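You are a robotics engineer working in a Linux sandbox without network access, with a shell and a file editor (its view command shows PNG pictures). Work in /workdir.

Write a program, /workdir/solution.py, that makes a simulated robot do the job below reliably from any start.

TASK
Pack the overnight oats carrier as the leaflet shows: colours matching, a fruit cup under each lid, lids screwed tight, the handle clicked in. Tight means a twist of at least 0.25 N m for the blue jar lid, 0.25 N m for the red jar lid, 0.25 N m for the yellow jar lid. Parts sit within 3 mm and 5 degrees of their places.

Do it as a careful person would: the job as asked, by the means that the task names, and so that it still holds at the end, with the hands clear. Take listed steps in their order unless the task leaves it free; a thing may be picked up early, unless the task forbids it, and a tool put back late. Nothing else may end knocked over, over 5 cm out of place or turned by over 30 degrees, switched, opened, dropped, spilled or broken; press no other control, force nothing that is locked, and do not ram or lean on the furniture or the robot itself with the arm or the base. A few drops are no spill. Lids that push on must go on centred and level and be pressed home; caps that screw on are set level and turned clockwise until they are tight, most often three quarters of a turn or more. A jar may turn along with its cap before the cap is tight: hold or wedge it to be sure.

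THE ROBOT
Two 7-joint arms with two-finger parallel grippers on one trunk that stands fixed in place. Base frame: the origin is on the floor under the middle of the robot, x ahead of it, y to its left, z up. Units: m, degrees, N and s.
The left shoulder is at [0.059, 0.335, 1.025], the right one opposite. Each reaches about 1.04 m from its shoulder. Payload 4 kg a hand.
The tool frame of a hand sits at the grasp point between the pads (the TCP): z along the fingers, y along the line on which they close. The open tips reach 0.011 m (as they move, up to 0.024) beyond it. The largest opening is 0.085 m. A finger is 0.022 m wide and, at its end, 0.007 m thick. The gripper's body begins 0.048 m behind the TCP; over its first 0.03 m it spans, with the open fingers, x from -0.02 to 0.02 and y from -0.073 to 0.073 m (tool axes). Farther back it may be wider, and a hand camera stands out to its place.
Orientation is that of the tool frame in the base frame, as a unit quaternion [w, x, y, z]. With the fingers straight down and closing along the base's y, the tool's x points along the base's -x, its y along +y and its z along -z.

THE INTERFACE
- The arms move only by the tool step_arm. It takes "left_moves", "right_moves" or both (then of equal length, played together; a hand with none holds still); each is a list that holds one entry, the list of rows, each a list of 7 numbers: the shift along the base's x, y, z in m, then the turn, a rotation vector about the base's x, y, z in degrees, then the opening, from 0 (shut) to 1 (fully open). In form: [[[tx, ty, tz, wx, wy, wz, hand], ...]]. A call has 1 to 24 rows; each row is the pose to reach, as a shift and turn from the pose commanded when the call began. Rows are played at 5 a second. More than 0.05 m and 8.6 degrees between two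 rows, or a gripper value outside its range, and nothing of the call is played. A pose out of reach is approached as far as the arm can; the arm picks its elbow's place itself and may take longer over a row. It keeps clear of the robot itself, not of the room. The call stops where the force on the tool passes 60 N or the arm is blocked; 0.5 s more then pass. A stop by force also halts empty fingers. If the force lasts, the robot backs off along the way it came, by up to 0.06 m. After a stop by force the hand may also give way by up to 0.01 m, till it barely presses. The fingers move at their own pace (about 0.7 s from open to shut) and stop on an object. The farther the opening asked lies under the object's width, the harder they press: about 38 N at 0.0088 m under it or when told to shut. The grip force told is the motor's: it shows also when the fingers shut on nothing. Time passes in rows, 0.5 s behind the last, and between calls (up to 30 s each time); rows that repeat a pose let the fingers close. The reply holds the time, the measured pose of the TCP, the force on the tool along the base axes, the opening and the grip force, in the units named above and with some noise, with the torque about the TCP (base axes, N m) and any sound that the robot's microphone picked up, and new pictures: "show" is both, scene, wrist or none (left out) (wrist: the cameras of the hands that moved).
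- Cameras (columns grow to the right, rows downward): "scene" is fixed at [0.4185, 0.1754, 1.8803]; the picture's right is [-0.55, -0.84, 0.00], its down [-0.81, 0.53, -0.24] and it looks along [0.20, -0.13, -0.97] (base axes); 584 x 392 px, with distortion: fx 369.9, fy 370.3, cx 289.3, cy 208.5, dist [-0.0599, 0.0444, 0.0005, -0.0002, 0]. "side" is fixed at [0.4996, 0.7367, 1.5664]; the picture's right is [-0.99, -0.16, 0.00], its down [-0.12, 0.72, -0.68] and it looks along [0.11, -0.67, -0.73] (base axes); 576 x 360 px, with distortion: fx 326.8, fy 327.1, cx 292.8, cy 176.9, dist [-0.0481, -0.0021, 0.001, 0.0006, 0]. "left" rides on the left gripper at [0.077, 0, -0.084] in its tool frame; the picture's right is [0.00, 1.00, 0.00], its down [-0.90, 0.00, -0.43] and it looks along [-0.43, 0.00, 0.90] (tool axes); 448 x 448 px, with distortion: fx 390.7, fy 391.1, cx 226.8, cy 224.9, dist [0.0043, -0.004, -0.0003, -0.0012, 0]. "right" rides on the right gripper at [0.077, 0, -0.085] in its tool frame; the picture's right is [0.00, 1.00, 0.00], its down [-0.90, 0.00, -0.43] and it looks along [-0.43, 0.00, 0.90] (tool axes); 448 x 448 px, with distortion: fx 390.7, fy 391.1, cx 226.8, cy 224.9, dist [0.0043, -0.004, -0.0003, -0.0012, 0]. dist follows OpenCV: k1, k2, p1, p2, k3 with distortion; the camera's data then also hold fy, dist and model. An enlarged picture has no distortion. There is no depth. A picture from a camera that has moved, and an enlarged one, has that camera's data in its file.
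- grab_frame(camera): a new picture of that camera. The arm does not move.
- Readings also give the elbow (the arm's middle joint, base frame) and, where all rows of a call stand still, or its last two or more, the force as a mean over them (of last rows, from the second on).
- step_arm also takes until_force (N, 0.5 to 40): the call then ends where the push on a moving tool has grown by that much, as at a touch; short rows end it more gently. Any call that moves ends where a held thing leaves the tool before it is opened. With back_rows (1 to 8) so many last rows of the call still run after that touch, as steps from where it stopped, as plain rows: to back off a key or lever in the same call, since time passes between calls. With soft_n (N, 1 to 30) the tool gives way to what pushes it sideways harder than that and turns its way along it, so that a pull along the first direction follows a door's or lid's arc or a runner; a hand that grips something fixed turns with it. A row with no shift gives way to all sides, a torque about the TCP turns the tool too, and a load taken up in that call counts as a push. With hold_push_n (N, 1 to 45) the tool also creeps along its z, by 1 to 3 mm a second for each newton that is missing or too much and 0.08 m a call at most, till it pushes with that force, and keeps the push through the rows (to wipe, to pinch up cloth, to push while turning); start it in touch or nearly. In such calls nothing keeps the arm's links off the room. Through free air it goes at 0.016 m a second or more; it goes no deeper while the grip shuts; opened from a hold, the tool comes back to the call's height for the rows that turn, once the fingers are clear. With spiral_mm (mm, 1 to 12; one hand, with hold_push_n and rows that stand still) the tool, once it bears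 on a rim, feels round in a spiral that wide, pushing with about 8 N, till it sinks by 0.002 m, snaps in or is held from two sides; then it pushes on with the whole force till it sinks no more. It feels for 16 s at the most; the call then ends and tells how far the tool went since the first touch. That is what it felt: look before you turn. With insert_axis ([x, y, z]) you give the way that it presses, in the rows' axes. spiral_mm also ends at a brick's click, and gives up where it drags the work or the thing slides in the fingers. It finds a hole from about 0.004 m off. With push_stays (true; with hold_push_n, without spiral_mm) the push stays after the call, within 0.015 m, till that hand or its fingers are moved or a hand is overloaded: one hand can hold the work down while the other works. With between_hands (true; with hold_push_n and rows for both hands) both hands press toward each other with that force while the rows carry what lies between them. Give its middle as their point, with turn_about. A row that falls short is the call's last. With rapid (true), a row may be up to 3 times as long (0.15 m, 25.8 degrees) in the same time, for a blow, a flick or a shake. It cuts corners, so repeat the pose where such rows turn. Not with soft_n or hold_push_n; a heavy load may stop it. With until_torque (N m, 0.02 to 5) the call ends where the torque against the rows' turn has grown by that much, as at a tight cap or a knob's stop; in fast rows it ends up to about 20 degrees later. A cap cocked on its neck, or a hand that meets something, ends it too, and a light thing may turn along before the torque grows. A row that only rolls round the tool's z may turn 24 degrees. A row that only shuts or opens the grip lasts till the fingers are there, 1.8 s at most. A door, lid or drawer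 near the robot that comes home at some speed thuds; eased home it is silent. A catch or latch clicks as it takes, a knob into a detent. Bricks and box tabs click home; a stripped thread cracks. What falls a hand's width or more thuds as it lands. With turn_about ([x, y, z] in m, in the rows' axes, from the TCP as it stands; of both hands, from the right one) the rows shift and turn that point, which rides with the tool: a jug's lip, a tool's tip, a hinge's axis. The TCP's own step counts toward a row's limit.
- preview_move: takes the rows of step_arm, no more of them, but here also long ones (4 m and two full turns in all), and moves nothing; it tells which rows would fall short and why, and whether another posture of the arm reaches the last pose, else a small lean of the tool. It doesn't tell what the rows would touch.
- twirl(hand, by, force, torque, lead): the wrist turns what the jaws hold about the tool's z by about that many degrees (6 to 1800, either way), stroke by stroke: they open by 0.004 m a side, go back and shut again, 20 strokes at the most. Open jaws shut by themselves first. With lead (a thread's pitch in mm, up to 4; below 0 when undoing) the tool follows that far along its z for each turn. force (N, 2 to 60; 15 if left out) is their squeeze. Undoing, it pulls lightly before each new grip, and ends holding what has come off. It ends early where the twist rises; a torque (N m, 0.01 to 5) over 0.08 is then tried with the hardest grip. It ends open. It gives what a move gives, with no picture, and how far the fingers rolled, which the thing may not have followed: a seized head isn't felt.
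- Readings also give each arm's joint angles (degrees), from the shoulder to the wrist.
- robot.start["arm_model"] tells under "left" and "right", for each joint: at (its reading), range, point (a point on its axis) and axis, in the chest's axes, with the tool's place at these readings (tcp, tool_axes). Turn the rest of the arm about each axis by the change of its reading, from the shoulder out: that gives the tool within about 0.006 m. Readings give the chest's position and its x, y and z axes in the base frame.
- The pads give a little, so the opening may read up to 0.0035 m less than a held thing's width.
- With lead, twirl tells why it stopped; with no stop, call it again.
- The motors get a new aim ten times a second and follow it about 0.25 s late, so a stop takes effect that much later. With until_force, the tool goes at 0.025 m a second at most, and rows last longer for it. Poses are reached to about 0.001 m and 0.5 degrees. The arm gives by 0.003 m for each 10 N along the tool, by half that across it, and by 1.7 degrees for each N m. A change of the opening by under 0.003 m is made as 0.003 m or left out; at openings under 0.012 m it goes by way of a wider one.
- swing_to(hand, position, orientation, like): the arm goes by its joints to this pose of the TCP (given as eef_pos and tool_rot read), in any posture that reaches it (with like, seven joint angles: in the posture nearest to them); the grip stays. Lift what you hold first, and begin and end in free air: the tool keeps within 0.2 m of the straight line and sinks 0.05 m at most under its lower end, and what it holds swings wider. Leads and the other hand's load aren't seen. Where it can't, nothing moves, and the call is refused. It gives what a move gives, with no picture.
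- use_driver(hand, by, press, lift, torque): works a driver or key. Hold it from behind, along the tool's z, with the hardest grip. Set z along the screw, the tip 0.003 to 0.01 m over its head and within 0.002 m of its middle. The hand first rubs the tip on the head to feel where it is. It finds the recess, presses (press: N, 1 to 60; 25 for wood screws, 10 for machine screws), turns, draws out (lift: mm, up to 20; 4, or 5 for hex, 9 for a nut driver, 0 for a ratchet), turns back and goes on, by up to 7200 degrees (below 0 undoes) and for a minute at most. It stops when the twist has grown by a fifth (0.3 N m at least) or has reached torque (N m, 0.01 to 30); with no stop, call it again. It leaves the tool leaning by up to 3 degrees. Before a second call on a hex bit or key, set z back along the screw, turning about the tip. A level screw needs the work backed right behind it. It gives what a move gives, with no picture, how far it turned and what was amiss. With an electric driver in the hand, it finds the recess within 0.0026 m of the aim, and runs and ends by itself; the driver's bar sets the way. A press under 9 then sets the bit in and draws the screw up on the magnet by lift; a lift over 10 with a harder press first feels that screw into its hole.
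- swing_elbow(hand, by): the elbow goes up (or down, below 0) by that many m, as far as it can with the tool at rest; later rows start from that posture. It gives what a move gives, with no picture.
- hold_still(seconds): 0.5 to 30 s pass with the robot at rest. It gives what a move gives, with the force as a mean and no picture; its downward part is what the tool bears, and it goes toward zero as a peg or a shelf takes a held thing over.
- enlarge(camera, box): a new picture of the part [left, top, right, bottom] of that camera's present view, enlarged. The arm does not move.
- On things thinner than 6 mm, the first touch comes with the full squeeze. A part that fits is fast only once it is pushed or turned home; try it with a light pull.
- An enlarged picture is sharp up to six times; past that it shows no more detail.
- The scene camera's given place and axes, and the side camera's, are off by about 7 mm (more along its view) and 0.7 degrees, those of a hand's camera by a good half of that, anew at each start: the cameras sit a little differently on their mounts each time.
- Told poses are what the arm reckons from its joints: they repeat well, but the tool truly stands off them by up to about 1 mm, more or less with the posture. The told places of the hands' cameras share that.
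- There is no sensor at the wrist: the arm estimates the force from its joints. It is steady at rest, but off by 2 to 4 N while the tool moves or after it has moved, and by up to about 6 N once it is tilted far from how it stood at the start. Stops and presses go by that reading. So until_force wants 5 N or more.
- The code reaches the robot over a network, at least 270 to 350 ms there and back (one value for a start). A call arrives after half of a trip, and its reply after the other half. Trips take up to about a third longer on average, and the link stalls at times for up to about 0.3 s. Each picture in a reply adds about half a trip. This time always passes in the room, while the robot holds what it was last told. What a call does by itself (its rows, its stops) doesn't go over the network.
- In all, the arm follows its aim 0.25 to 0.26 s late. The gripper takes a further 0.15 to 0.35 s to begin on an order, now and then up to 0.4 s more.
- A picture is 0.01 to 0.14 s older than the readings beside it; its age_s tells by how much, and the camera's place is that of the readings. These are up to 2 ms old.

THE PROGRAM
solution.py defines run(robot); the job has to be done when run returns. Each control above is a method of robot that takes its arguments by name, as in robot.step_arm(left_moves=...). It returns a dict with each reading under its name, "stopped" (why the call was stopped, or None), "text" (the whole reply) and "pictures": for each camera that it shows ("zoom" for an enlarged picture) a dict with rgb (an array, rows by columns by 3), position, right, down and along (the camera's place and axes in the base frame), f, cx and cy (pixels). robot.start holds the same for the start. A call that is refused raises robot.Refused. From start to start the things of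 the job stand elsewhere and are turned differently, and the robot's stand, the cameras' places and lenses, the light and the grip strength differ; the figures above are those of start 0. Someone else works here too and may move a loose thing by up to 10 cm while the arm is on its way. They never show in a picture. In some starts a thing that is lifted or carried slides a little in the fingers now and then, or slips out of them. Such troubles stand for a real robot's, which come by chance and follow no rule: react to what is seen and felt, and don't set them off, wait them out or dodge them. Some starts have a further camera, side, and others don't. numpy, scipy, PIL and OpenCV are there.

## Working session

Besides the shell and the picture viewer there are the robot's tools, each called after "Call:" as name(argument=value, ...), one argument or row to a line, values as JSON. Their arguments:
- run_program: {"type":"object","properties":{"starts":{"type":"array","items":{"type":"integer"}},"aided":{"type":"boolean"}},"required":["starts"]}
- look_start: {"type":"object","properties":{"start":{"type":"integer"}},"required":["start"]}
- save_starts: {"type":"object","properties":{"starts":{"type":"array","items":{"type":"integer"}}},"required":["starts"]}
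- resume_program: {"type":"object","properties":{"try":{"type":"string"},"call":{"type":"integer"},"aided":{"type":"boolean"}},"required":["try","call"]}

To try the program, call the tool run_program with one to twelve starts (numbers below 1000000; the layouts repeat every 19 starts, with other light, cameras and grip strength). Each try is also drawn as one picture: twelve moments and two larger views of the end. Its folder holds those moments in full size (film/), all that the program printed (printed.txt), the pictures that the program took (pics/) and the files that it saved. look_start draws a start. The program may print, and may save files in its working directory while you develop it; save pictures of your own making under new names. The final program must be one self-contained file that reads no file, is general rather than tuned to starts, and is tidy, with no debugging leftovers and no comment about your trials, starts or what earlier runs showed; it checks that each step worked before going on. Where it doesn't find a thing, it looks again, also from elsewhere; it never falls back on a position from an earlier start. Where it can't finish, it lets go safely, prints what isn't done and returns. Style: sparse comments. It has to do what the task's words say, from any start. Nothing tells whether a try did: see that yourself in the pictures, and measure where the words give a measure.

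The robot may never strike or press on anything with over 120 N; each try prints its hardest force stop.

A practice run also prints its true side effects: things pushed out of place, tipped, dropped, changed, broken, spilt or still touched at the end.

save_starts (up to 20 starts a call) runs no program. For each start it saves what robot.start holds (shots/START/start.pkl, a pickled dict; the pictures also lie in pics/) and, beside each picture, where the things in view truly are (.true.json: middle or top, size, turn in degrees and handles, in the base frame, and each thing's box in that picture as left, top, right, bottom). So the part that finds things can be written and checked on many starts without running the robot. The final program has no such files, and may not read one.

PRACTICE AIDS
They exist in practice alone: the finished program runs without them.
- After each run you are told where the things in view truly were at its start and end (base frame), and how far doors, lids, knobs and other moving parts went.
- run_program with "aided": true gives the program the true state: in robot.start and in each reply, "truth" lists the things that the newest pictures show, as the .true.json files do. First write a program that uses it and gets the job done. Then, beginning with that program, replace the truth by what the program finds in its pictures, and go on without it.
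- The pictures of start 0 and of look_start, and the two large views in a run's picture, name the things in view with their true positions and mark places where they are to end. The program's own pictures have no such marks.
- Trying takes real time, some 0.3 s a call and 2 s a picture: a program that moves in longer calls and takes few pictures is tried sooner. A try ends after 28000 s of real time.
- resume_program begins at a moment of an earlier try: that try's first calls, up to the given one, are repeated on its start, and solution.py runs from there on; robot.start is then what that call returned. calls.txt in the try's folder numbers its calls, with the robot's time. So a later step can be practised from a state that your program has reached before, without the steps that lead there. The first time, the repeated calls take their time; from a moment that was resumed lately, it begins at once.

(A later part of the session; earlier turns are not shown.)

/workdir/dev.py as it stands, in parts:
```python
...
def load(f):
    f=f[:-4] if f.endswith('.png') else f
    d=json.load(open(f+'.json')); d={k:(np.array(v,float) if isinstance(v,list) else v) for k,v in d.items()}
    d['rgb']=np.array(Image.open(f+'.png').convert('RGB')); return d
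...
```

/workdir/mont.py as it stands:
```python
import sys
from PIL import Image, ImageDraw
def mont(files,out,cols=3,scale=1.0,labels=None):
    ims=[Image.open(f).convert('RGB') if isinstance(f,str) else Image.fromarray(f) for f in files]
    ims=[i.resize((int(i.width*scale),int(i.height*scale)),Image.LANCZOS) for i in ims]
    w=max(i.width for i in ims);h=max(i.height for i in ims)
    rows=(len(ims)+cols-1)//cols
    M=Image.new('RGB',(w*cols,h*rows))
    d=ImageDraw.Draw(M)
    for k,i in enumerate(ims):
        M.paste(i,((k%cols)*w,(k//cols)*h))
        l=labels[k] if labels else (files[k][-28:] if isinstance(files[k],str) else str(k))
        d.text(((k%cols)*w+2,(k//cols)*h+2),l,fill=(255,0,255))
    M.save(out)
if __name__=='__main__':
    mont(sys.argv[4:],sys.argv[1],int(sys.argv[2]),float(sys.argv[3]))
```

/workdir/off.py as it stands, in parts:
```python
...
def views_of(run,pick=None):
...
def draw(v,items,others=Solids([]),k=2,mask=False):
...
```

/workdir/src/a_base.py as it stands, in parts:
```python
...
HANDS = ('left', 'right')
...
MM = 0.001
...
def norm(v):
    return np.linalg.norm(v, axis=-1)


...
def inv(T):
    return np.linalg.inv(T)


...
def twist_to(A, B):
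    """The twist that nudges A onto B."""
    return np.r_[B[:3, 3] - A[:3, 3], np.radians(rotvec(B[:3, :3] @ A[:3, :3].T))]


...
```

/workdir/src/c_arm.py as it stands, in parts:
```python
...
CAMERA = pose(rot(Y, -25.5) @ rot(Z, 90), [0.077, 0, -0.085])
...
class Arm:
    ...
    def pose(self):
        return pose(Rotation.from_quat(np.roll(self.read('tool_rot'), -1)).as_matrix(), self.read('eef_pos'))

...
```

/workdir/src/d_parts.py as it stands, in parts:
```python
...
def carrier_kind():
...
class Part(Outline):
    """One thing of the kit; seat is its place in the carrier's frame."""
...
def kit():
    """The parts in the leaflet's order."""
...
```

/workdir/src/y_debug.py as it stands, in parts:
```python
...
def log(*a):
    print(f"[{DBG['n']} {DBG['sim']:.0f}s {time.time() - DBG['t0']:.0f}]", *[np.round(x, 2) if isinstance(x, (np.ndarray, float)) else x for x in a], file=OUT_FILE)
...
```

```bash
cd /workdir && grep -v locate runs/012_start6/out.txt | cut -c1-260
```

```text
[12 30s 41] mount left [-2.64 -2.04 -5.33] [ 0.12 -0.41  0.68] [661.54   0.42 754.06]
[33 67s 85] mount right [ 0.68  1.52 -2.06] [ 0.21  0.32 -0.34] [661.7    0.   754.46]
[50 110s 153] inspect blue jar v22 share 0.89 n 66 w 2 [778.3 201.3 789.6] tilt 0.0 yaw 10.3 err [0.3 0.3 0.6] 0
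[50 110s 153] plan blue jar left target 0 of 1 cost 1.34 pick 0.15 g 1.0 [-1.43  0.   47.35] 15.0
[52 115s 157] pick blue jar v23 share 0.88 n 0 w 0 [778.4 201.2 789.8] tilt 0.1 yaw 10.3 err [0.4 0.2 0.8] 0
[53 119s 160]     step_arm left {'until_force': 9} F [2.5 2.3 0.4] T [-0.18  0.38  0.05] gap 57.2 None 
[54 121s 163] gripped 50.4 30.9 [2.7 0.4 1.3]
[56 123s 167] hold blue jar v24 share 0.73 n 0 w 0 [778.7 200.1 819.8] tilt 0.1 yaw 10.1 err [0.7 0.1 0.8] 0
[56 123s 167]    hold change [0.18 0.08 0.3  0.17 0.21 0.18]
[59 128s 174] hold blue jar v25 share 0.78 n 11 w 1 [638.1  77.7 826. ] tilt 1.3 yaw 0.2 err [ 1.1 -0.3  1. ] 0
[59 128s 174]    hold change [ 1.16  0.04 -0.14  0.    1.12 -0.02]
[59 128s 174] track carrier v25 share 0.77 n 85 w 1 [661.2   0.1 771. ] tilt 0.0 yaw 0.0 err [0.2 0.1 0. ] 0
[59 128s 174]    align 1.19 1.29
[60 133s 181]     step_arm left {'until_force': 7} F [1.4 0.1 4.9] T [0.02 0.42 0.23] gap 50.4 None 
[60 133s 181]    descent blue jar left 1.24 xy [-0.06 -0.23]
[63 137s 187] verify blue jar v26 share 0.91 n 0 w 0 [637.2  77.8 796.8] tilt 2.1 yaw 0.0 err [ 1.2 -0.2  1.8] 0
[63 137s 187] track carrier v26 share 0.74 n 120 w 1 [661.    0.2 771.2] tilt 0.0 yaw 0.1 err [0.  0.2 0.2] 0
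[63 137s 187]    seated 1.51 1.63 2.09
[68 150s 198] inspect red jar v28 share 0.92 n 66 w 2 [612.1 399.9 789. ] tilt 0.0 yaw 62.9 err [ 0.1 -0.1 -0. ] 0
[68 150s 198] plan red jar left target 0 of 1 cost 0.62 pick 0.07 g 0.47 [-5.95  0.   56.49] 15.0
[71 158s 204] pick red jar v29 share 0.94 n 34 w 1 [612.  399.8 789.2] tilt 0.2 yaw -117.1 err [-0.  -0.2  0.2] 0
[72 162s 207]     step_arm left {'until_force': 9} F [2.9 2.1 2.6] T [-0.12  0.38 -0.08] gap 57.2 None 
[73 165s 210] gripped 50.8 30.6 [2.7 1.7 3.9]
[75 166s 214] hold red jar v30 share 0.86 n 34 w 1 [612.4 400.7 819.5] tilt 0.0 yaw -117.1 err [ 0.4 -0.3  0.5] 0
[75 166s 214]    hold change [ 0.3   0.11  0.28  0.01  0.19 -0.01]
[78 173s 223] hold red jar v31 share 0.92 n 34 w 1 [636.8   0.1 825.2] tilt 0.2 yaw -90.0 err [-0.2  0.1  0.2] 0
[78 173s 223]    hold change [-0.24 -0.18 -0.17 -0.16 -0.03 -0.07]
[78 173s 223] track carrier v31 share 0.68 n 54 w 1 [660.8  -0.1 770.9] tilt 0.0 yaw 0.1 err [-0.2 -0.1 -0.1] 0
[78 173s 223]    align 0.4 0.18
[79 178s 229]     step_arm left {'until_force': 7} F [0.5 2.1 3.3] T [-0.07  0.19  0.23] gap 50.8 None 
[79 178s 229]    descent red jar left 0.42 xy [0.64 0.33]
[82 182s 234] verify red jar v32 share 0.94 n 33 w 1 [637.1   0.4 795.8] tilt 1.3 yaw -90.1 err [0.1 0.4 0.8] 0
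[82 182s 234] track carrier v32 share 0.67 n 129 w 1 [660.9   0.1 770.9] tilt 0.0 yaw 0.0 err [-0.1  0.1 -0.1] 0
[82 182s 234]    seated 0.48 0.86 1.26
[87 194s 243] moved? yellow jar 0.14 65.0
[87 194s 243] plan yellow jar left target 0 of 1 cost 0.77 pick 0.07 g 0.47 [-5.95  0.   56.49] 15.0
[90 202s 250] pick yellow jar v35 share 0.92 n 34 w 1 [623.4 203.5 789.2] tilt 0.0 yaw -108.5 err [ 0.4 -0.5  0.2] 0
[91 207s 253]     step_arm left {'until_force': 9} F [1.8 1.  1.8] T [0.   0.31 0.07] gap 56.8 None 
[92 208s 255] gripped 50.8 32.2 [0.8 2.4 0. ]
[94 210s 259] hold yellow jar v36 share 0.91 n 34 w 1 [623.3 203.7 820. ] tilt 0.3 yaw -108.4 err [-0.7  0.7  0. ] 0
[94 210s 259]    hold change [ 0.15 -0.26  0.22 -0.09  0.15 -0.04]
[97 217s 268] hold yellow jar v37 share 0.93 n 34 w 1 [637.4 -78.2 824.9] tilt 0.2 yaw -90.3 err [-0.6 -0.2 -0.1] 0
[97 217s 268]    hold change [-0.51  0.19  0.05  0.13  0.02  0.04]
[97 217s 268] track carrier v37 share 0.70 n 66 w 1 [660.8  -0.  770.9] tilt 0.0 yaw 0.1 err [-0.2 -0.  -0.1] 0
[97 217s 268]    align 0.67 0.38
[98 222s 274]     step_arm left {'until_force': 7} F [1.2 1.4 3.4] T [-0.06  0.42 -0.05] gap 50.8 None 
[98 222s 274]    descent yellow jar left 0.34 xy [ 0.46 -0.59]
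[101 225s 278] verify yellow jar v38 share 0.91 n 33 w 1 [637.4 -78.4 795.2] tilt 0.2 yaw -90.4 err [ 0.4 -0.4  0.2] 0
[101 225s 279] track carrier v38 share 0.72 n 87 w 1 [660.9  -0.3 771. ] tilt 0.0 yaw 0.1 err [-0.1 -0.3 -0. ] 0
[101 225s 279]    seated 0.36 0.23 0.54
[105 233s 285] inspect blue cup v40 share 0.82 n 89 w 2 [818.2 293.5 767.3] tilt 0.0 yaw 35.7 err [0.2 0.5 0.3] 0
[105 233s 285] plan blue cup left target 0 of 1 cost 1.26 pick 0.57 g 0.02 [-6.31  0.   38.31] 15.0
[107 239s 290] pick blue cup v41 share 0.88 n 54 w 1 [817.9 293.  767.3] tilt 0.2 yaw -39.3 err [-0.1 -0.   0.3] 0
[108 243s 293]     step_arm left {'until_force': 9} F [2.8 0.4 2.3] T [0.16 0.59 0.02] gap 52.0 None 
[109 245s 295] gripped 44.8 16.5 [2.9 0.4 2.1]
[111 247s 299] hold blue cup v42 share 0.80 n 39 w 1 [817.8 291.9 791.5] tilt 0.4 yaw -39.3 err [-0.2 -0.1  0.5] 0
[111 247s 299]    hold change [-0.38 -0.59  0.27 -0.16 -0.18  0.04]
[115 260s 316] hold blue cup v43 share 0.76 n 35 w 1 [638.   78.  853.3] tilt 0.2 yaw 30.0 err [ 1.  -0.   0.3] 0
[115 260s 316]    hold change [-0.02  0.38  0.25  0.31  0.01 -0.08]
[115 260s 316] track carrier v43 share 0.73 n 88 w 1 [661.    0.3 771. ] tilt 0.0 yaw 0.1 err [ 0.   0.3 -0. ] 0
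[115 260s 316]    align 0.57 0.26
[116 264s 322]     step_arm left {'until_force': 7} F [ 2.  -0.8  3. ] T [0.33 0.37 0.2 ] gap 44.8 None 
[116 264s 322]    descent blue cup left 0.08 xy [ 0.12 -0.37]
[119 269s 328] verify blue cup v44 share 0.77 n 42 w 1 [638.3  77.6 828.7] tilt 0.3 yaw 30.0 err [ 0.3  0.6 -0.3] 0
[119 269s 328] track carrier v44 share 0.77 n 109 w 1 [661.    0.1 771.1] tilt 0.0 yaw 0.0 err [-0.   0.1  0.1] 0
[119 269s 328]    seated 0.15 -0.4 0.28
[125 288s 342] inspect red cup v46 share 0.73 n 75 w 2 [720.  290.9 767.3] tilt 0.0 yaw 19.9 err [-0.  -0.1  0.3] 0
[125 288s 342] plan red cup left target 0 of 1 cost 0.49 pick 0.07 g 0.02 [-6.31  0.   38.31] 15.0
[128 297s 350] pick red cup v47 share 0.86 n 53 w 1 [720.  290.7 767.2] tilt 0.4 yaw -70.1 err [ 0.  -0.3  0.2] 0
[129 302s 353]     step_arm left {'until_force': 9} F [1.4 0.1 1. ] T [-0.02  0.41 -0.02] gap 52.4 None 
[130 304s 355] gripped 44.8 16.9 [1.3 0.  1. ]
[132 306s 359] hold red cup v48 share 0.81 n 45 w 1 [720.1 290.2 790.8] tilt 0.5 yaw -70.1 err [ 0.1 -0.8 -0.2] 0
[132 306s 359]    hold change [-0.57 -0.24  0.37 -0.2  -0.03  0.05]
[133 308s 362]     step_arm left {} F [0.9 0.2 0.9] T [0.14 0.24 0.13] gap 40.0 stopped in row 5 (left hand): the held thing left the tool; the commanded pose is now the measured one stopped in row 5 (left hand): the held thing left the tool; the commanded pos
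[133 308s 362] Traceback (most recent call last):
  File "solution.py", line 1452, in run
    Packer(robot).work()
    ~~~~~~~~~~~~~~~~~~^^
  File "solution.py", line 1414, in work
    self.pack(part)
    ~~~~~~~~~^^^^^^
  File "solution.py", line 1398, in pack
    self.put(arm, stage)
    ~~~~~~~~^^^^^^^^^^^^
  File "solution.py", line 1322, in put
    self.travel(arm, shifted(target() @ turn @ inv(arm.hold), (height + 0.012) * Z))
    ~~~~~~~~~~~^^^^^^^^^^^^^^^^^^^^^^^^^^^^^^^^^^^^^^^^^^^^^^^^^^^^^^^^^^^^^^^^^^^^^
  File "solution.py", line 987, in travel
    raise Trouble(f'the {arm.name} arm was stopped: {stopped}')
<run_path>.Trouble: the left arm was stopped: stopped in row 5 (left hand): the held thing left the tool; the commanded pose is now the measured one
```

```bash
cd /workdir && f(){ grep -v -e locate -e 'track' -e 'hold change' -e ' hold ' -e ' align' -e ' pick [a-z]' -e "until_force': 9.*None" $1 | cut -c1-${2:-330}; }; f runs/012_start0/out.txt | grep -v -e ' step_arm.*None' -e verify -e inspect | sed -n '3,200p' | grep -v '^ '; echo; f runs/012_start12/out.txt 420| sed -n '/inspect blue lid/,$p' | grep -v -e '^ ' -e verify -e inspect
```

```text
[50 116s 151] plan blue jar left target 0 of 1 cost 1.45 pick 0.26 g 1.0 [-1.43  0.   47.35] 15.0
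[54 127s 160] gripped 50.5 32.0 [-0.6  0.9 -1.2]
[60 140s 180]    descent blue jar left 0.95 xy [ 0.59 -0.07]
[63 145s 187]    seated 0.43 0.77 0.62
[68 160s 200] plan red jar left target 22 of 44 cost 4.99 pick 0.03 g 0.0 [-5.54  0.   34.  ] 90.0
[72 170s 208] gripped 50.0 37.3 [-1.6  0.4  0.1]
[80 183s 226]    descent red jar left 0.17 xy [0.31 0.09]
[87 200s 240] plan red jar right target 0 of 1 cost 2.32 pick 0.72 g 0.57 [-13.81   0.    56.16] 45.0
[92 216s 254] gripped 50.8 33.3 [ 1.  -0.7  0.7]
[99 232s 276]    descent red jar left 0.21 xy [-0.17 -0.21]
[102 235s 281]    seated 0.3 0.29 0.43
[108 252s 294] plan yellow jar right target 0 of 1 cost 1.88 pick 0.3 g 0.23 [-4.79  0.   50.77] 60.0
[113 269s 307] gripped 50.8 33.3 [0.1 0.1 0.5]
[119 283s 326]    descent yellow jar left 0.44 xy [0.28 0.06]
[122 286s 331]    seated 0.65 0.09 0.26
[127 299s 342] plan blue cup left target 0 of 1 cost 0.93 pick 0.58 g 0.02 [-6.31  0.   38.31] 15.0
[132 316s 355] gripped 44.8 17.1 [-0.8 -0.2  0.7]
[138 328s 373]    descent blue cup left 0.12 xy [0.24 0.1 ]
[141 332s 378]    seated 0.31 -0.78 0.25
[147 351s 394] plan red cup left target 0 of 1 cost 0.45 pick 0.07 g 0.02 [-6.31  0.   38.31] 15.0
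[151 360s 402] gripped 44.8 17.1 [-2.6  0.4 -0.7]
[153 361s 406] slid red cup v54 share 0.54 n 35 w 1 [713.  234.1 786. ] tilt 19.5 yaw 49.7 err [ 3.   4.1 -5. ] 0
[157 372s 420]    descent red cup left -0.02 xy [0.45 0.33]
[160 375s 426]    seated 0.8 -0.83 0.38
[166 396s 444] plan yellow cup left target 0 of 1 cost 0.74 pick 0.1 g 0.02 [-6.31  0.   38.31] 15.0
[171 412s 458] gripped 44.8 18.4 [-2.   1.1 -0.1]
[177 426s 482]    descent yellow cup left -0.06 xy [0.22 0.04]
[180 429s 488]    seated 0.74 -0.23 0.24
[185 442s 500] plan blue lid right target 0 of 1 cost 0.43 pick 0.24 g 0.07 [-2.87  0.   29.72] 15.0
[190 456s 514] gripped 56.4 29.5 [ 1.2 -0.2  0.4]
[195 465s 531] slid blue lid v67 share 0.47 n 30 w 1 [636.5  28.8 865.3] tilt 8.8 yaw 89.4 err [-1.5 -0.2 -1.7] 0
[197 467s 535] slid blue lid v68 share 0.43 n 27 w 1 [635.9  25.8 863.8] tilt 16.8 yaw 90.2 err [-2.1 -1.2 -4.2] 0
[198 472s 543]     step_arm right {'until_force': 7} F [ 1.5 -0.7  1.3] T [0.   0.23 0.12] gap 56.4 stopped in row 16 (right hand): the force on the tool changed by as much as was asked; the commanded pose now lies on the row's line, as far along as the tool got stopped in row 16 (right hand): the force on the tool changed by as
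[198 472s 543]    descent blue lid left 13.83 xy [ 0.2  -0.07]
[201 475s 551] slid blue lid v69 share 0.45 n 27 w 1 [636.9  25.8 865.2] tilt 13.9 yaw 90.0 err [-1.1 -1.2 -3.8] 0
[202 480s 561]     step_arm right {'until_force': 7} F [1.2 0.1 1.4] T [-0.12  0.25  0.1 ] gap 56.4 stopped in row 17 (right hand): the force on the tool changed by as much as was asked; the commanded pose now lies on the row's line, as far along as the tool got stopped in row 17 (right hand): the force on the tool changed by as
[202 480s 561]    descent blue lid left 13.81 xy [ 0.55 -0.25]
[203 492s 609]     step_arm right {'hold_push_n': 10, 'spiral_mm': 3, 'insert_axis': [0, 0, -1]} F [ 1.2 -0.9  0.6] T [-0.01  0.09  0.12] gap 56.4 stopped in row 5 (right hand): it sank and bears again, or is held from two sides; the commanded pose is now the measured one the right tool went since the first touch: [-0.0012, 0.00
[203 492s 609]    spiral blue lid left 4.21 xy [-0.75  1.35]
[206 497s 616]    seated 2.15 3.98 0.32
[206 497s 616] screw left 0.23
[209 506s 624] screw blue lid v71 share 0.81 n 59 w 1 [637.5  29.2 834.2] tilt 0.1 yaw 89.4 err [ 0.5  0.2 -0.8] 0
[211 559s 737]     twirl left {'hand': 'left', 'by': 720, 'force': 15, 'torque': 0.1, 'lead': 3} F [-2.  -0.1 -1.5] T [-0.01 -0.13  0.2 ] gap 69.7 the twist at the wrist rose to the torque asked for fingers rolled: 545.0 | strokes: 5 | stopped: the twist at the wrist rose to the torque asked for
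[214 563s 742] screwed blue lid v72 share 0.69 n 50 w 1 [637.3  29.6 830. ] tilt 1.2 yaw 87.2 err [0.3 1.6 0. ] 0
[220 581s 758] plan red lid right target 0 of 1 cost 0.3 pick 0.22 g 0.0 [-2.87  0.   25.72] 15.0
[224 593s 768] gripped 56.7 33.4 [-0.4 -0.7  1. ]
[229 602s 782] slid red lid v77 share 0.43 n 26 w 1 [632.5 -51.2 863.5] tilt 19.8 yaw 87.4 err [-1.5 -1.2 -4.5] 0
[230 607s 792]     step_arm right {'until_force': 7} F [0.8 0.1 1.9] T [-0.08  0.14  0.19] gap 56.7 stopped in row 21 (right hand): the force on the tool changed by as much as was asked; the commanded pose now lies on the row's line, as far along as the tool got stopped in row 21 (right hand): the force on the tool changed by as
[230 607s 792]    descent red lid left 5.34 xy [-0.25  0.21]
[233 611s 797]    seated 0.52 4.59 0.48
[233 611s 797] screw right 0.12
[235 616s 801] screw red lid v79 share 0.90 n 67 w 1 [633.9 -50.4 835.1] tilt 0.6 yaw 87.5 err [-0.1 -0.4  0.1] 0
[237 676s 926]     twirl right {'hand': 'right', 'by': 720, 'force': 15, 'torque': 0.1, 'lead': 3} F [ 1.2 -0.3  0.6] T [ 0.03 -0.02 -0.03] gap 70.5 the twist at the wrist rose to the torque asked for fingers rolled: 534.0 | strokes: 6 | stopped: the twist at the wrist rose to the torque asked for
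[240 680s 930] screwed red lid v80 share 0.91 n 68 w 1 [633.9 -50.1 830.7] tilt 1.0 yaw 87.6 err [-0.1 -0.1  0.7] 0
[245 692s 940] plan yellow lid right target 0 of 1 cost 0.05 pick 0.05 g 0.0 [ 0.    0.   26.09] 0.0
[248 701s 950]     step_arm right {'until_force': 9} F [-0.1 -0.1  5.2] T [ 0.17 -0.07 -0.12] gap 64.5 stopped in row 14 (right hand): the force on the tool changed by as much as was asked; the commanded pose now lies on the row's line, as far along as the tool got stopped in row 14 (right hand): the force on the tool changed by
[248 701s 950] Traceback (most recent call last):
<run_path>.Trouble: the fingers met something


[167 375s 439] plan blue lid right target 0 of 1 cost 0.4 pick 0.07 g 0.07 [-2.87  0.   29.72] 15.0
[171 385s 449] gripped 56.7 27.8 [-0.4  0.8  2. ]
[177 397s 470] slid blue lid v61 share 0.47 n 30 w 1 [634.4  80.5 865.8] tilt 15.1 yaw -15.4 err [-1.6  2.5 -2.2] 0
[178 402s 483]     step_arm right {'until_force': 7} F [ 1.5  0.2 -0.9] T [0.   0.25 0.13] gap 56.7 stopped in row 21 (right hand): the force on the tool changed by as much as was asked; the commanded pose now lies on the row's line, as far along as the tool got stopped in row 21 (right hand): the force on the tool changed by as much as was asked; the commanded pose now lies on the row's line, as far along as the too
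[178 402s 483]    descent blue lid left 5.08 xy [ 1.04 -0.7 ]
[181 406s 489]    seated 0.27 4.71 0.13
[181 406s 489] screw left 0.07
[184 416s 499] screw blue lid v63 share 0.91 n 68 w 1 [636.9  78.3 835.3] tilt 0.4 yaw -14.2 err [-0.1  1.3  0.3] 0
[186 470s 622]     twirl left {'hand': 'left', 'by': 720, 'force': 15, 'torque': 0.1, 'lead': 3} F [ 0.1 -0.2  0.4] T [ 0.05 -0.21  0.  ] gap 70.5 the twist at the wrist rose to the torque asked for fingers rolled: 539.0 | strokes: 5 | stopped: the twist at the wrist rose to the torque asked for
[189 473s 626] screwed blue lid v64 share 0.65 n 47 w 1 [637.8  79.5 831.1] tilt 0.8 yaw -19.2 err [-0.2  0.5  1.1] 0
[195 491s 643] plan red lid right target 0 of 1 cost 0.19 pick 0.11 g 0.0 [-2.87  0.   25.72] 15.0
[199 499s 651] gripped 56.7 28.5 [-0.3  0.7 -0.6]
[204 506s 663] slid red lid v69 share 0.45 n 28 w 1 [631.1  -0.2 863.9] tilt 19.1 yaw 84.8 err [-0.9 -1.2 -4.1] 1
[205 511s 673]     step_arm right {'until_force': 7} F [ 0.2 -0.8  0. ] T [0.04 0.   0.14] gap 56.7 stopped in row 21 (right hand): the force on the tool changed by as much as was asked; the commanded pose now lies on the row's line, as far along as the tool got stopped in row 21 (right hand): the force on the tool changed by as much as was asked; the commanded pose now lies on the row's line, as far along as the too
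[205 511s 673]    descent red lid left 5.46 xy [0.53 0.26]
[208 515s 680]    seated 0.38 5.06 0.25
[208 515s 680] screw left 0.33
[211 523s 687] screw red lid v71 share 0.73 n 52 w 1 [630.9   1.4 835.6] tilt 0.5 yaw 85.2 err [-0.1  0.4  0.6] 0
[213 575s 807]     twirl left {'hand': 'left', 'by': 720, 'force': 15, 'torque': 0.1, 'lead': 3} F [ 0.3 -0.3  0.8] T [0.04 0.   0.14] gap 70.8 the twist at the wrist rose to the torque asked for fingers rolled: 543.0 | strokes: 5 | stopped: the twist at the wrist rose to the torque asked for
[216 578s 811] screwed red lid v72 share 0.84 n 62 w 1 [631.1   2.  831.4] tilt 0.2 yaw 80.8 err [0.1 1.  1.4] 0
[221 590s 821] plan yellow lid right target 0 of 1 cost 1.14 pick 1.0 g 0.07 [-2.87  0.   29.72] 15.0
[225 602s 835] gripped 56.7 25.0 [-0.2  0.5 -0.5]
[227 604s 839] slid yellow lid v76 share 0.56 n 33 w 1 [ 773.5 -314.   806.3] tilt 0.6 yaw -17.4 err [-0.5  1.   0.3] 0
[231 615s 855] slid yellow lid v77 share 0.48 n 30 w 1 [618.3 -74.6 865. ] tilt 15.4 yaw 110.0 err [-0.7 -0.6 -3. ] 1
[232 620s 864]     step_arm right {'until_force': 7} F [0.  0.8 1.9] T [-0.24  0.07  0.17] gap 56.7 stopped in row 21 (right hand): the force on the tool changed by as much as was asked; the commanded pose now lies on the row's line, as far along as the tool got stopped in row 21 (right hand): the force on the tool changed by as much as was asked; the commanded pose now lies on the row's line, as far along as the too
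[232 620s 864]    descent yellow lid left 5.25 xy [0.11 0.27]
[235 624s 869]    seated 0.62 4.93 0.46
[235 624s 869] screw right 0.01
[237 627s 872] screw yellow lid v79 share 0.84 n 62 w 1 [617.3 -74.4 835.3] tilt 0.6 yaw 110.4 err [-0.7  0.6  0.3] 0
[239 688s 1016]     twirl right {'hand': 'right', 'by': 720, 'force': 15, 'torque': 0.1, 'lead': 3} F [ 0.   0.8 -0.1] T [-0.15  0.12  0.06] gap 69.9 the twist at the wrist rose to the torque asked for fingers rolled: 550.0 | strokes: 6 | stopped: the twist at the wrist rose to the torque asked for
[242 692s 1020] screwed yellow lid v80 share 0.81 n 60 w 1 [617.3 -75.  830.9] tilt 1.0 yaw 107.4 err [-0.7  0.   0.9] 0
[247 703s 1030] plan left ice pack left target 24 of 43 cost 4.72 pick 0.51 g 0.0 [-8.    0.   21.86] 30.0
[251 716s 1042] gripped 18.0 22.8 [-0.9  0.6  0.4]
[257 729s 1061] slid left ice pack v85 share 0.69 n 37 w 1 [632.  222.5 791.5] tilt 2.3 yaw 44.9 err [ 2.   2.5 -0.5] 1
[258 732s 1065]     step_arm left {'until_force': 7} F [-0.1  0.4  4.8] T [-0.05  0.1   0.17] gap 18.0 None 
[258 732s 1065]    descent left ice pack left 1.04 xy [0.15 0.54]
[266 753s 1086] plan left ice pack left target 0 of 1 cost 1.29 pick 0.08 g 0.57 [ 0.    1.72 12.42] 15.0
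[270 764s 1098] gripped 69.9 32.3 [ 0.2 -0.2  1.6]
[276 775s 1116]     step_arm left {'until_force': 7} F [-1.3  0.8  3.8] T [0.01 0.05 0.06] gap 69.9 None 
[276 775s 1116]    descent left ice pack left 0.58 xy [ 0.37 -0.47]
[279 779s 1122]    seated 0.35 0.6 0.59
[285 796s 1137] plan right ice pack right target 0 of 1 cost 0.87 pick 0.07 g 0.57 [ 0.    1.72 12.42] 15.0
[289 806s 1147] gripped 69.9 25.0 [0.  0.3 0. ]
[294 816s 1162] Traceback (most recent call last):
<run_path>.Trouble: the carrier is not where it was
```

```bash
cd /workdir && grep -e 'v8[1-4]' runs/012_start0/out.txt | cut -c1-200; grep -e 'v6[6-9]' -e 'hold change' -e align runs/012_start0/out.txt | sed -n '/v66/,/v69/p' | cut -c1-170; tail -25 runs/012_start12/out.txt | grep -e track | cut -c1-200; cat > vw.py <<'EOF'
"vw.py cols scale run:view ... ; draws the last fits of each view"
from off import *
P={p.name:p for p in kit()}; P['carrier']=Part('carrier',carrier_kind())
ims=[];lab=[]
for a in sys.argv[3:]:
    run,idx=a.split(':'); idx=[int(i) for i in idx.split(',')]
    V,arms,tr=views_of(run,idx)
    for i in idx:
        v=V[i]; F={}
        for what,n,T in v.log['fits']:
            if n not in F or what not in('slid','track'): F[n]=T
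        ims.append(draw(v,[(P[n],T) for n,T in F.items()])); lab.append(f'{run} v{i}')
mont(ims,'v/a.png',int(sys.argv[1]),float(sys.argv[2]),lab)
EOF
python3 - <<'EOF'
import pickle
print(len(pickle.load(open('/workdir/runs/012_start12/log.pkl','rb'))['log']))
EOF
python3 vw.py 3 .6 012_start0:54,66,67,83 012_start12:69,-1
```

```text
[245 692s 940] inspect yellow lid v82 share 0.86 n 129 w 2 [ 670.4 -435.9  767.8] tilt 0.0 yaw -3.5 err [-0.6  0.1 -0.2] 0
[247 697s 944] pick yellow lid v83 share 0.78 n 57 w 1 [ 669.9 -436.7  768.2] tilt 0.3 yaw 131.5 err [-1.1 -0.7  0.2] 0
[192 458s 519] hold blue lid v66 share 0.92 n 54 w 1 [ 760.9 -476.1  807. ] tilt 0.5 yaw 37.4 err [-1.1 -0.1  0. ] 0
[192 458s 519]    hold change [-0.11  1.   -0.35 -0.09  0.27  0.  ]
[195 465s 531] hold blue lid v67 share 0.66 n 39 w 1 [636.5  29.4 867.4] tilt 0.3 yaw 90.1 err [-1.5  0.4  0.4] 0
[195 465s 531] slid blue lid v67 share 0.47 n 30 w 1 [636.5  28.8 865.3] tilt 8.8 yaw 89.4 err [-1.5 -0.2 -1.7] 0
[195 465s 531]    hold change [-1.37  1.    0.7   0.06 -0.41 -0.03]
[195 465s 531] track carrier v67 share 0.66 n 38 w 1 [659.9 -50.2 770.7] tilt 0.0 yaw -0.1 err [-1.1 -0.2 -0.3] 0
[195 465s 531]    align 2.1 0.36
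[197 467s 535] hold blue lid v68 share 0.68 n 40 w 1 [636.2  27.2 867.6] tilt 0.3 yaw 90.1 err [-1.8  0.2 -0.4] 0
[197 467s 535] slid blue lid v68 share 0.43 n 27 w 1 [635.9  25.8 863.8] tilt 16.8 yaw 90.2 err [-2.1 -1.2 -4.2] 0
[197 467s 535]    hold change [-0.06  0.1   0.35 -0.09 -0.    0.01]
[197 467s 535] track carrier v68 share 0.66 n 36 w 1 [659.8 -50.2 770.7] tilt 0.0 yaw -0.1 err [-1.2 -0.2 -0.3] 0
[197 467s 535]    align 0.91 0.35
[201 475s 551] hold blue lid v69 share 0.67 n 39 w 1 [637.1  27.2 868.4] tilt 0.3 yaw 89.5 err [-0.9  0.2 -0.6] 0
[294 816s 1162] track carrier v96 share 0.79 n 15 w 1 [657.9  -3.9 770.3] tilt 0.0 yaw -13.0 err [-1.1  1.1 -0.7] 0
[294 816s 1162] track carrier v96 share 0.76 n 15 w 1 [657.9  -3.9 770.2] tilt 0.0 yaw -13.1 err [-1.1  1.1 -0.8] 0
[294 816s 1162] track carrier v96 share 0.79 n 15 w 1 [657.9  -3.9 770.2] tilt 0.0 yaw -13.1 err [-1.1  1.1 -0.8] 0
97Traceback (most recent call last):
  File "/workdir/vw.py", line 10, in <module>
    for what,n,T in v.log['fits']:
                    ^^^^^
AttributeError: 'NoneType' object has no attribute 'log'
```

```bash
cd /workdir && python3 vw.py 3 .6 012_start0:54,66,67,83 012_start12:69,96
```

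```text
(no output)
```

View /workdir/v/a.png

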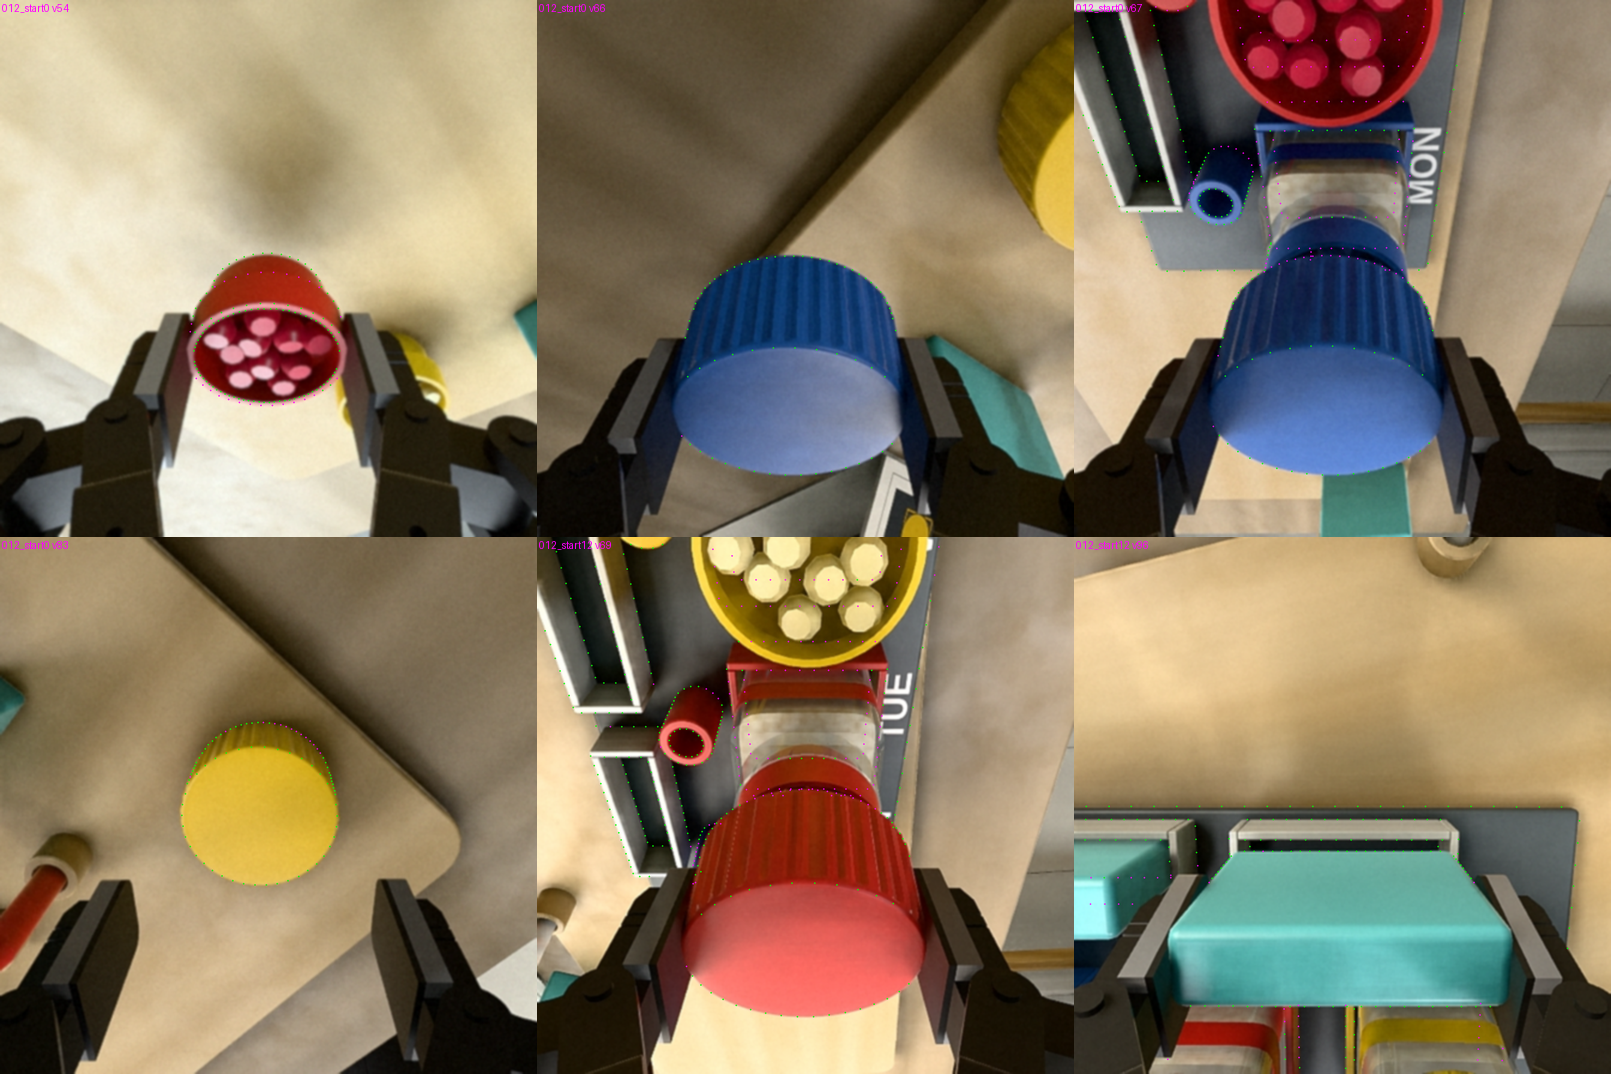

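```bash
cd /workdir && cat > t17.py <<'EOF'
from off import *
for run in ('012_start0','012_start12'):
  D=pickle.load(open(f'runs/{run}/log.pkl','rb'))['log']
  for h in HANDS:
    rows=[];idx=[]
    for i,l in enumerate(D):
        if l['hand']!=h: continue
        p=l['pic']; told=pose(np.column_stack([p[k] for k in ('right','down','along')]),p['position'])
        # TCP as the camera pose implies it, in the tool frame
        rows.append(inv(l['tool'])@told); idx.append(i)
    rows=np.array(rows); M=pose(Rotation.from_matrix(rows[:,:3,:3]).mean().as_matrix(),np.median(rows[:,:3,3],0))
    E=np.array([twist_to(np.eye(4),r@inv(M)) for r in rows])*np.r_[[1000]*3,[57.3]*3]
    print(run,h,M[:3,3]/MM,'std',E.std(0),'max',np.abs(E).max(0))
    print([(i,e[:3].round(1).tolist()) for i,e in zip(idx,E) if norm(e[:3])>.6])
print(D[0]['pic'].keys())
EOF
python3 t17.py; sed -n '205,215p' runs/012_start12/calls.txt | cut -c1-200; sed -n '181,187p' runs/012_start12/calls.txt | cut -c1-200
```

```text
012_start0 left [ 77.    -0.04 -85.22] std [0.5  0.44 0.38 0.06 0.06 0.07] max [1.09 1.33 0.97 0.16 0.24 0.16]
[(0, [0.8, -0.2, -1.0]), (4, [0.6, -0.6, 0.3]), (5, [0.8, -0.6, -0.2]), (6, [0.2, -0.7, 0.6]), (7, [0.7, 1.3, -0.1]), (8, [0.4, -0.6, 1.0]), (10, [0.1, -0.7, 0.1]), (22, [0.6, 1.2, -0.2]), (27, [0.4, 0.6, -0.4]), (28, [-1.0, -0.2, 0.3]), (29, [-0.7, 0.3, -0.5]), (30, [-0.5, 0.3, 0.3]), (32, [-0.2, -0.4, -0.6]), (39, [0.4, 0.0, -0.7]), (46, [0.8, -0.7, 0.9]), (47, [0.6, -0.1, 0.1]), (48, [-0.3, 0.5, 0.4]), (49, [-1.1, 0.4, -0.2]), (50, [-0.5, 0.5, 0.1]), (53, [-0.8, 0.3, 0.4]), (54, [-0.5, 0.4, 0.2]), (55, [-0.4, 0.4, -0.3]), (56, [-0.7, 0.4, 0.2]), (58, [-0.9, 0.3, -0.1]), (59, [-0.4, 0.3, -0.4]), (72, [-0.5, -0.3, 0.4])]
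012_start0 right [ 76.37   0.07 -85.1 ] std [0.56 0.79 0.41 0.1  0.07 0.09] max [1.42 1.45 0.74 0.31 0.22 0.21]
[(11, [0.1, -0.2, -0.6]), (12, [-0.7, -0.5, -0.5]), (13, [0.9, -1.0, 0.4]), (14, [-0.4, -1.4, 0.2]), (15, [1.1, -1.4, -0.6]), (16, [0.1, -0.7, -0.4]), (17, [0.4, -0.9, -0.1]), (18, [0.4, -1.1, 0.6]), (19, [-0.0, -0.4, 0.4]), (20, [-0.7, -0.3, 0.3]), (35, [0.1, 0.7, -0.5]), (37, [-0.0, 0.9, 0.3]), (38, [0.3, 0.9, 0.4]), (41, [-0.5, 0.5, -0.4]), (43, [-0.0, 0.9, 0.5]), (44, [-0.0, 0.9, 0.6]), (63, [-0.2, -0.7, -0.7]), (65, [1.4, 0.4, -0.6]), (66, [1.2, 0.4, -0.2]), (67, [-0.0, 1.3, 0.3]), (68, [-0.1, 1.4, 0.6]), (69, [0.6, 0.8, 0.5]), (70, [0.0, 0.9, 0.7]), (73, [0.7, -1.0, -0.3]), (74, [1.2, 0.4, 0.0]), (75, [-0.7, -0.5, 0.3]), (76, [-0.5, -0.5, 0.1]), (77, [-0.3, 0.8, -0.3]), (79, [-0.2, -0.6, -0.0]), (80, [-0.4, -0.3, 0.6]), (81, [0.1, -0.9, -0.0]), (82, [1.0, 0.8, -0.3]), (83, [-0.4, 0.8, -0.0])]
012_start12 left [ 76.7   -0.11 -85.16] std [0.46 0.41 0.38 0.09 0.1  0.07] max [1.09 1.03 1.28 0.19 0.28 0.19]
[(0, [0.6, -0.3, 0.2]), (1, [0.5, -0.1, 0.5]), (2, [0.7, 0.3, 0.4]), (3, [0.3, 0.6, 0.2]), (5, [0.6, -0.7, 0.6]), (6, [0.3, -1.0, 0.1]), (7, [-0.2, -0.4, 0.6]), (8, [0.0, -0.3, 0.5]), (9, [0.4, -0.1, 0.4]), (10, [0.6, -0.3, -0.0]), (21, [0.8, 0.3, -0.3]), (22, [1.0, 0.5, -0.2]), (25, [0.8, 0.5, -0.1]), (29, [0.4, -0.5, -0.1]), (30, [-0.1, -0.4, -0.4]), (33, [0.1, -0.5, 0.8]), (34, [-0.7, 0.4, -0.2]), (38, [0.5, 0.4, 0.0]), (39, [0.4, 0.7, 0.5]), (41, [-0.5, 0.4, -0.5]), (43, [-0.3, 0.0, -0.6]), (44, [-0.6, -0.3, -0.5]), (45, [0.4, 0.5, -0.1]), (47, [-0.4, 0.5, 0.3]), (53, [0.0, 1.0, -0.6]), (54, [0.1, 0.6, 0.2]), (64, [-0.7, 0.1, -0.3]), (72, [-0.0, -0.1, -1.0]), (81, [0.7, 0.5, 0.2]), (82, [1.1, -0.4, 1.3]), (83, [-0.2, 0.7, 0.1]), (84, [-0.2, 0.8, 0.2]),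 (85, [-0.8, 0.2, -0.0]), (90, [0.8, -0.2, -0.7]), (91, [0.1, -0.8, 0.3])]
012_start12 right [ 76.69  -0.23 -84.88] std [0.89 0.88 0.56 0.11 0.09 0.08] max [1.68 1.84 2.01 0.27 0.18 0.18]
[(11, [-0.4, -0.9, -0.4]), (12, [0.0, -0.7, -0.3]), (13, [1.6, 0.3, 0.8]), (14, [0.6, -0.3, 1.3]), (15, [1.7, -1.3, 0.2]), (16, [0.8, -1.8, 0.9]), (17, [1.1, -0.2, -0.1]), (18, [1.3, -0.3, -0.1]), (19, [0.5, -0.8, 0.8]), (57, [1.0, 0.1, -0.2]), (58, [0.1, 1.2, 0.3]), (59, [-0.9, 0.2, 0.4]), (60, [-1.1, 0.2, 0.5]), (61, [0.7, 1.0, -0.3]), (62, [0.8, 1.1, 0.2]), (65, [0.8, 0.2, -0.3]), (66, [-0.9, 1.1, 0.1]), (67, [-0.4, 1.5, -0.3]), (68, [-0.5, 1.1, 0.3]), (69, [-1.0, 1.1, -0.1]), (70, [-0.9, 1.0, 0.2]), (73, [0.9, -0.1, -2.0]), (74, [-0.0, -0.9, 0.7]), (75, [0.8, 1.3, -0.3]), (76, [0.6, 0.9, 0.1]), (77, [-1.2, 0.4, 0.2]), (78, [-1.6, 0.8, 0.3]), (79, [-1.3, -1.5, -0.0]), (80, [-0.4, -0.6, -0.0]), (92, [0.7, -0.5, -0.3]), (93, [-0.3, 1.2, -0.1]), (94, [-0.9, 0.0, -0.3]), (95, [-1.0, -0.7, -0.9]), (96, [-0.3, -0.5, -0.2])]
dict_keys(['position', 'right', 'down', 'along', 'f', 'cx', 'cy', 'age_s', 'rgb'])
205 511.1 s step_arm
206 512.7 s step_arm
207 515.3 s step_arm
208 515.5 s enlarge
209 519.4 s step_arm
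210 523.0 s step_arm
211 523.3 s enlarge
212 527.2 s step_arm
213 575.1 s twirl
214 576.7 s step_arm
215 578.5 s step_arm
181 406.3 s enlarge
182 412.0 s step_arm
183 416.2 s step_arm
184 416.4 s enlarge
185 421.2 s step_arm
186 469.5 s twirl
187 470.9 s step_arm
```

```bash
cd /workdir && cat > t17.py <<'EOF'
from off import *
for run in ('012_start0','012_start12','012_start6'):
  D=pickle.load(open(f'runs/{run}/log.pkl','rb'))['log']
  for h in HANDS:
    A=[];b=[];P=[]
    for i,l in enumerate(D):
        if l['hand']!=h: continue
        p=l['pic']; told=pose(np.column_stack([p[k] for k in ('right','down','along')]),p['position'])
        R=(told@inv(CAMERA))[:3,:3]
        A.append(np.c_[R,np.eye(3)]); b.append(told[:3,3]-l['tool'][:3,3]); P.append(l['tool'][:3,3])
    A=np.vstack(A); b=np.concatenate(b); x=np.linalg.lstsq(A,b,rcond=None)[0]; r=(b-A@x).reshape(-1,3)/MM
    print(run,h,x/MM,'res',r.std(0),np.abs(r).max(0))
    if run=='012_start12' and h=='right':
        for p,e in zip(P,r): print(p,e+x[3:]/MM)
EOF
python3 t17.py | head -50
```

```text
012_start0 left [ 76.85  -0.13 -84.4   -0.04   0.36   0.88] res [0.24 0.34 0.36] [0.79 1.64 1.14]
012_start0 right [ 76.69  -0.16 -84.6   -1.01   0.03   0.31] res [0.26 0.31 0.34] [0.65 0.81 0.7 ]
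012_start12 left [ 76.83   0.06 -84.68   0.25   0.33   0.53] res [0.25 0.3  0.34] [0.73 0.86 0.93]
012_start12 right [ 76.76   0.03 -84.61  -0.63   1.03   0.25] res [0.29 0.3  0.48] [1.09 0.94 1.73]
[0.63 0.   0.97] [-0.67  1.09  0.39]
[0.61 0.08 0.96] [-0.65  0.77  0.08]
[ 0.56 -0.03  0.95] [-0.63  1.52 -0.2 ]
[ 0.65 -0.12  0.94] [-0.47  1.18 -0.25]
[ 0.73 -0.07  1.09] [-0.75  1.98  0.6 ]
[ 0.65 -0.16  1.  ] [-0.79  1.5  -1.47]
[ 0.62 -0.35  1.  ] [-0.53  1.    0.21]
[ 0.58 -0.31  1.01] [-0.19  1.36  0.09]
[ 0.57 -0.42  0.98] [-0.47  1.04  0.39]
[ 0.69 -0.43  1.03] [-0.25  0.56  0.55]
[ 0.53 -0.3   0.91] [-0.45  0.97  0.35]
[ 0.55 -0.39  0.91] [-0.82  0.68 -0.02]
[ 0.59 -0.36  0.85] [-0.5   0.86  0.11]
[ 0.58 -0.35  0.82] [-0.58  0.99  0.07]
[0.63 0.08 0.88] [-0.54  0.99  0.38]
[0.62 0.08 0.92] [-0.52  1.06 -0.18]
[ 0.55 -0.18  0.91] [-0.47  0.63  0.5 ]
[ 0.58 -0.26  0.91] [-0.37  1.24  0.37]
[ 0.6  -0.22  0.85] [-1.04  0.9   0.63]
[ 0.61 -0.21  0.82] [-0.62  0.88  0.05]
[ 0.63 -0.    0.88] [-0.88  0.98  0.62]
[ 0.63 -0.02  0.91] [-0.71  0.9   0.33]
[ 0.71 -0.28  0.9 ] [-1.21  0.87  1.92]
[ 0.7  -0.4   0.87] [-0.55  1.07 -0.22]
[ 0.75 -0.31  0.85] [-0.53  1.38  0.32]
[ 0.77 -0.31  0.82] [-0.34  0.81  0.04]
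[ 0.62 -0.08  0.88] [-0.6   1.    0.35]
[ 0.62 -0.1   0.92] [-1.13  1.3   0.33]
[ 0.62 -0.07  0.92] [-1.72  1.26  0.28]
[ 0.62 -0.07  0.92] [-0.43  0.79  0.26]
[ 0.6  -0.35  0.92] [-0.8   0.66  0.2 ]
[ 0.61 -0.44  0.93] [-0.48  0.93  0.34]
[ 0.64 -0.38  0.86] [-0.71  0.8   0.29]
[ 0.66 -0.4   0.82] [-0.47  1.48  0.84]
[ 0.7  -0.06  0.83] [-0.27  0.76  0.31]
012_start6 left [ 76.85  -0.01 -84.8   -0.02  -0.36   0.36] res [0.19 0.36 0.35] [0.42 1.17 0.97]
012_start6 right [ 77.08   0.02 -84.78   0.84  -0.43  -0.15] res [0.22 0.39 0.34] [0.38 0.72 0.83]
```

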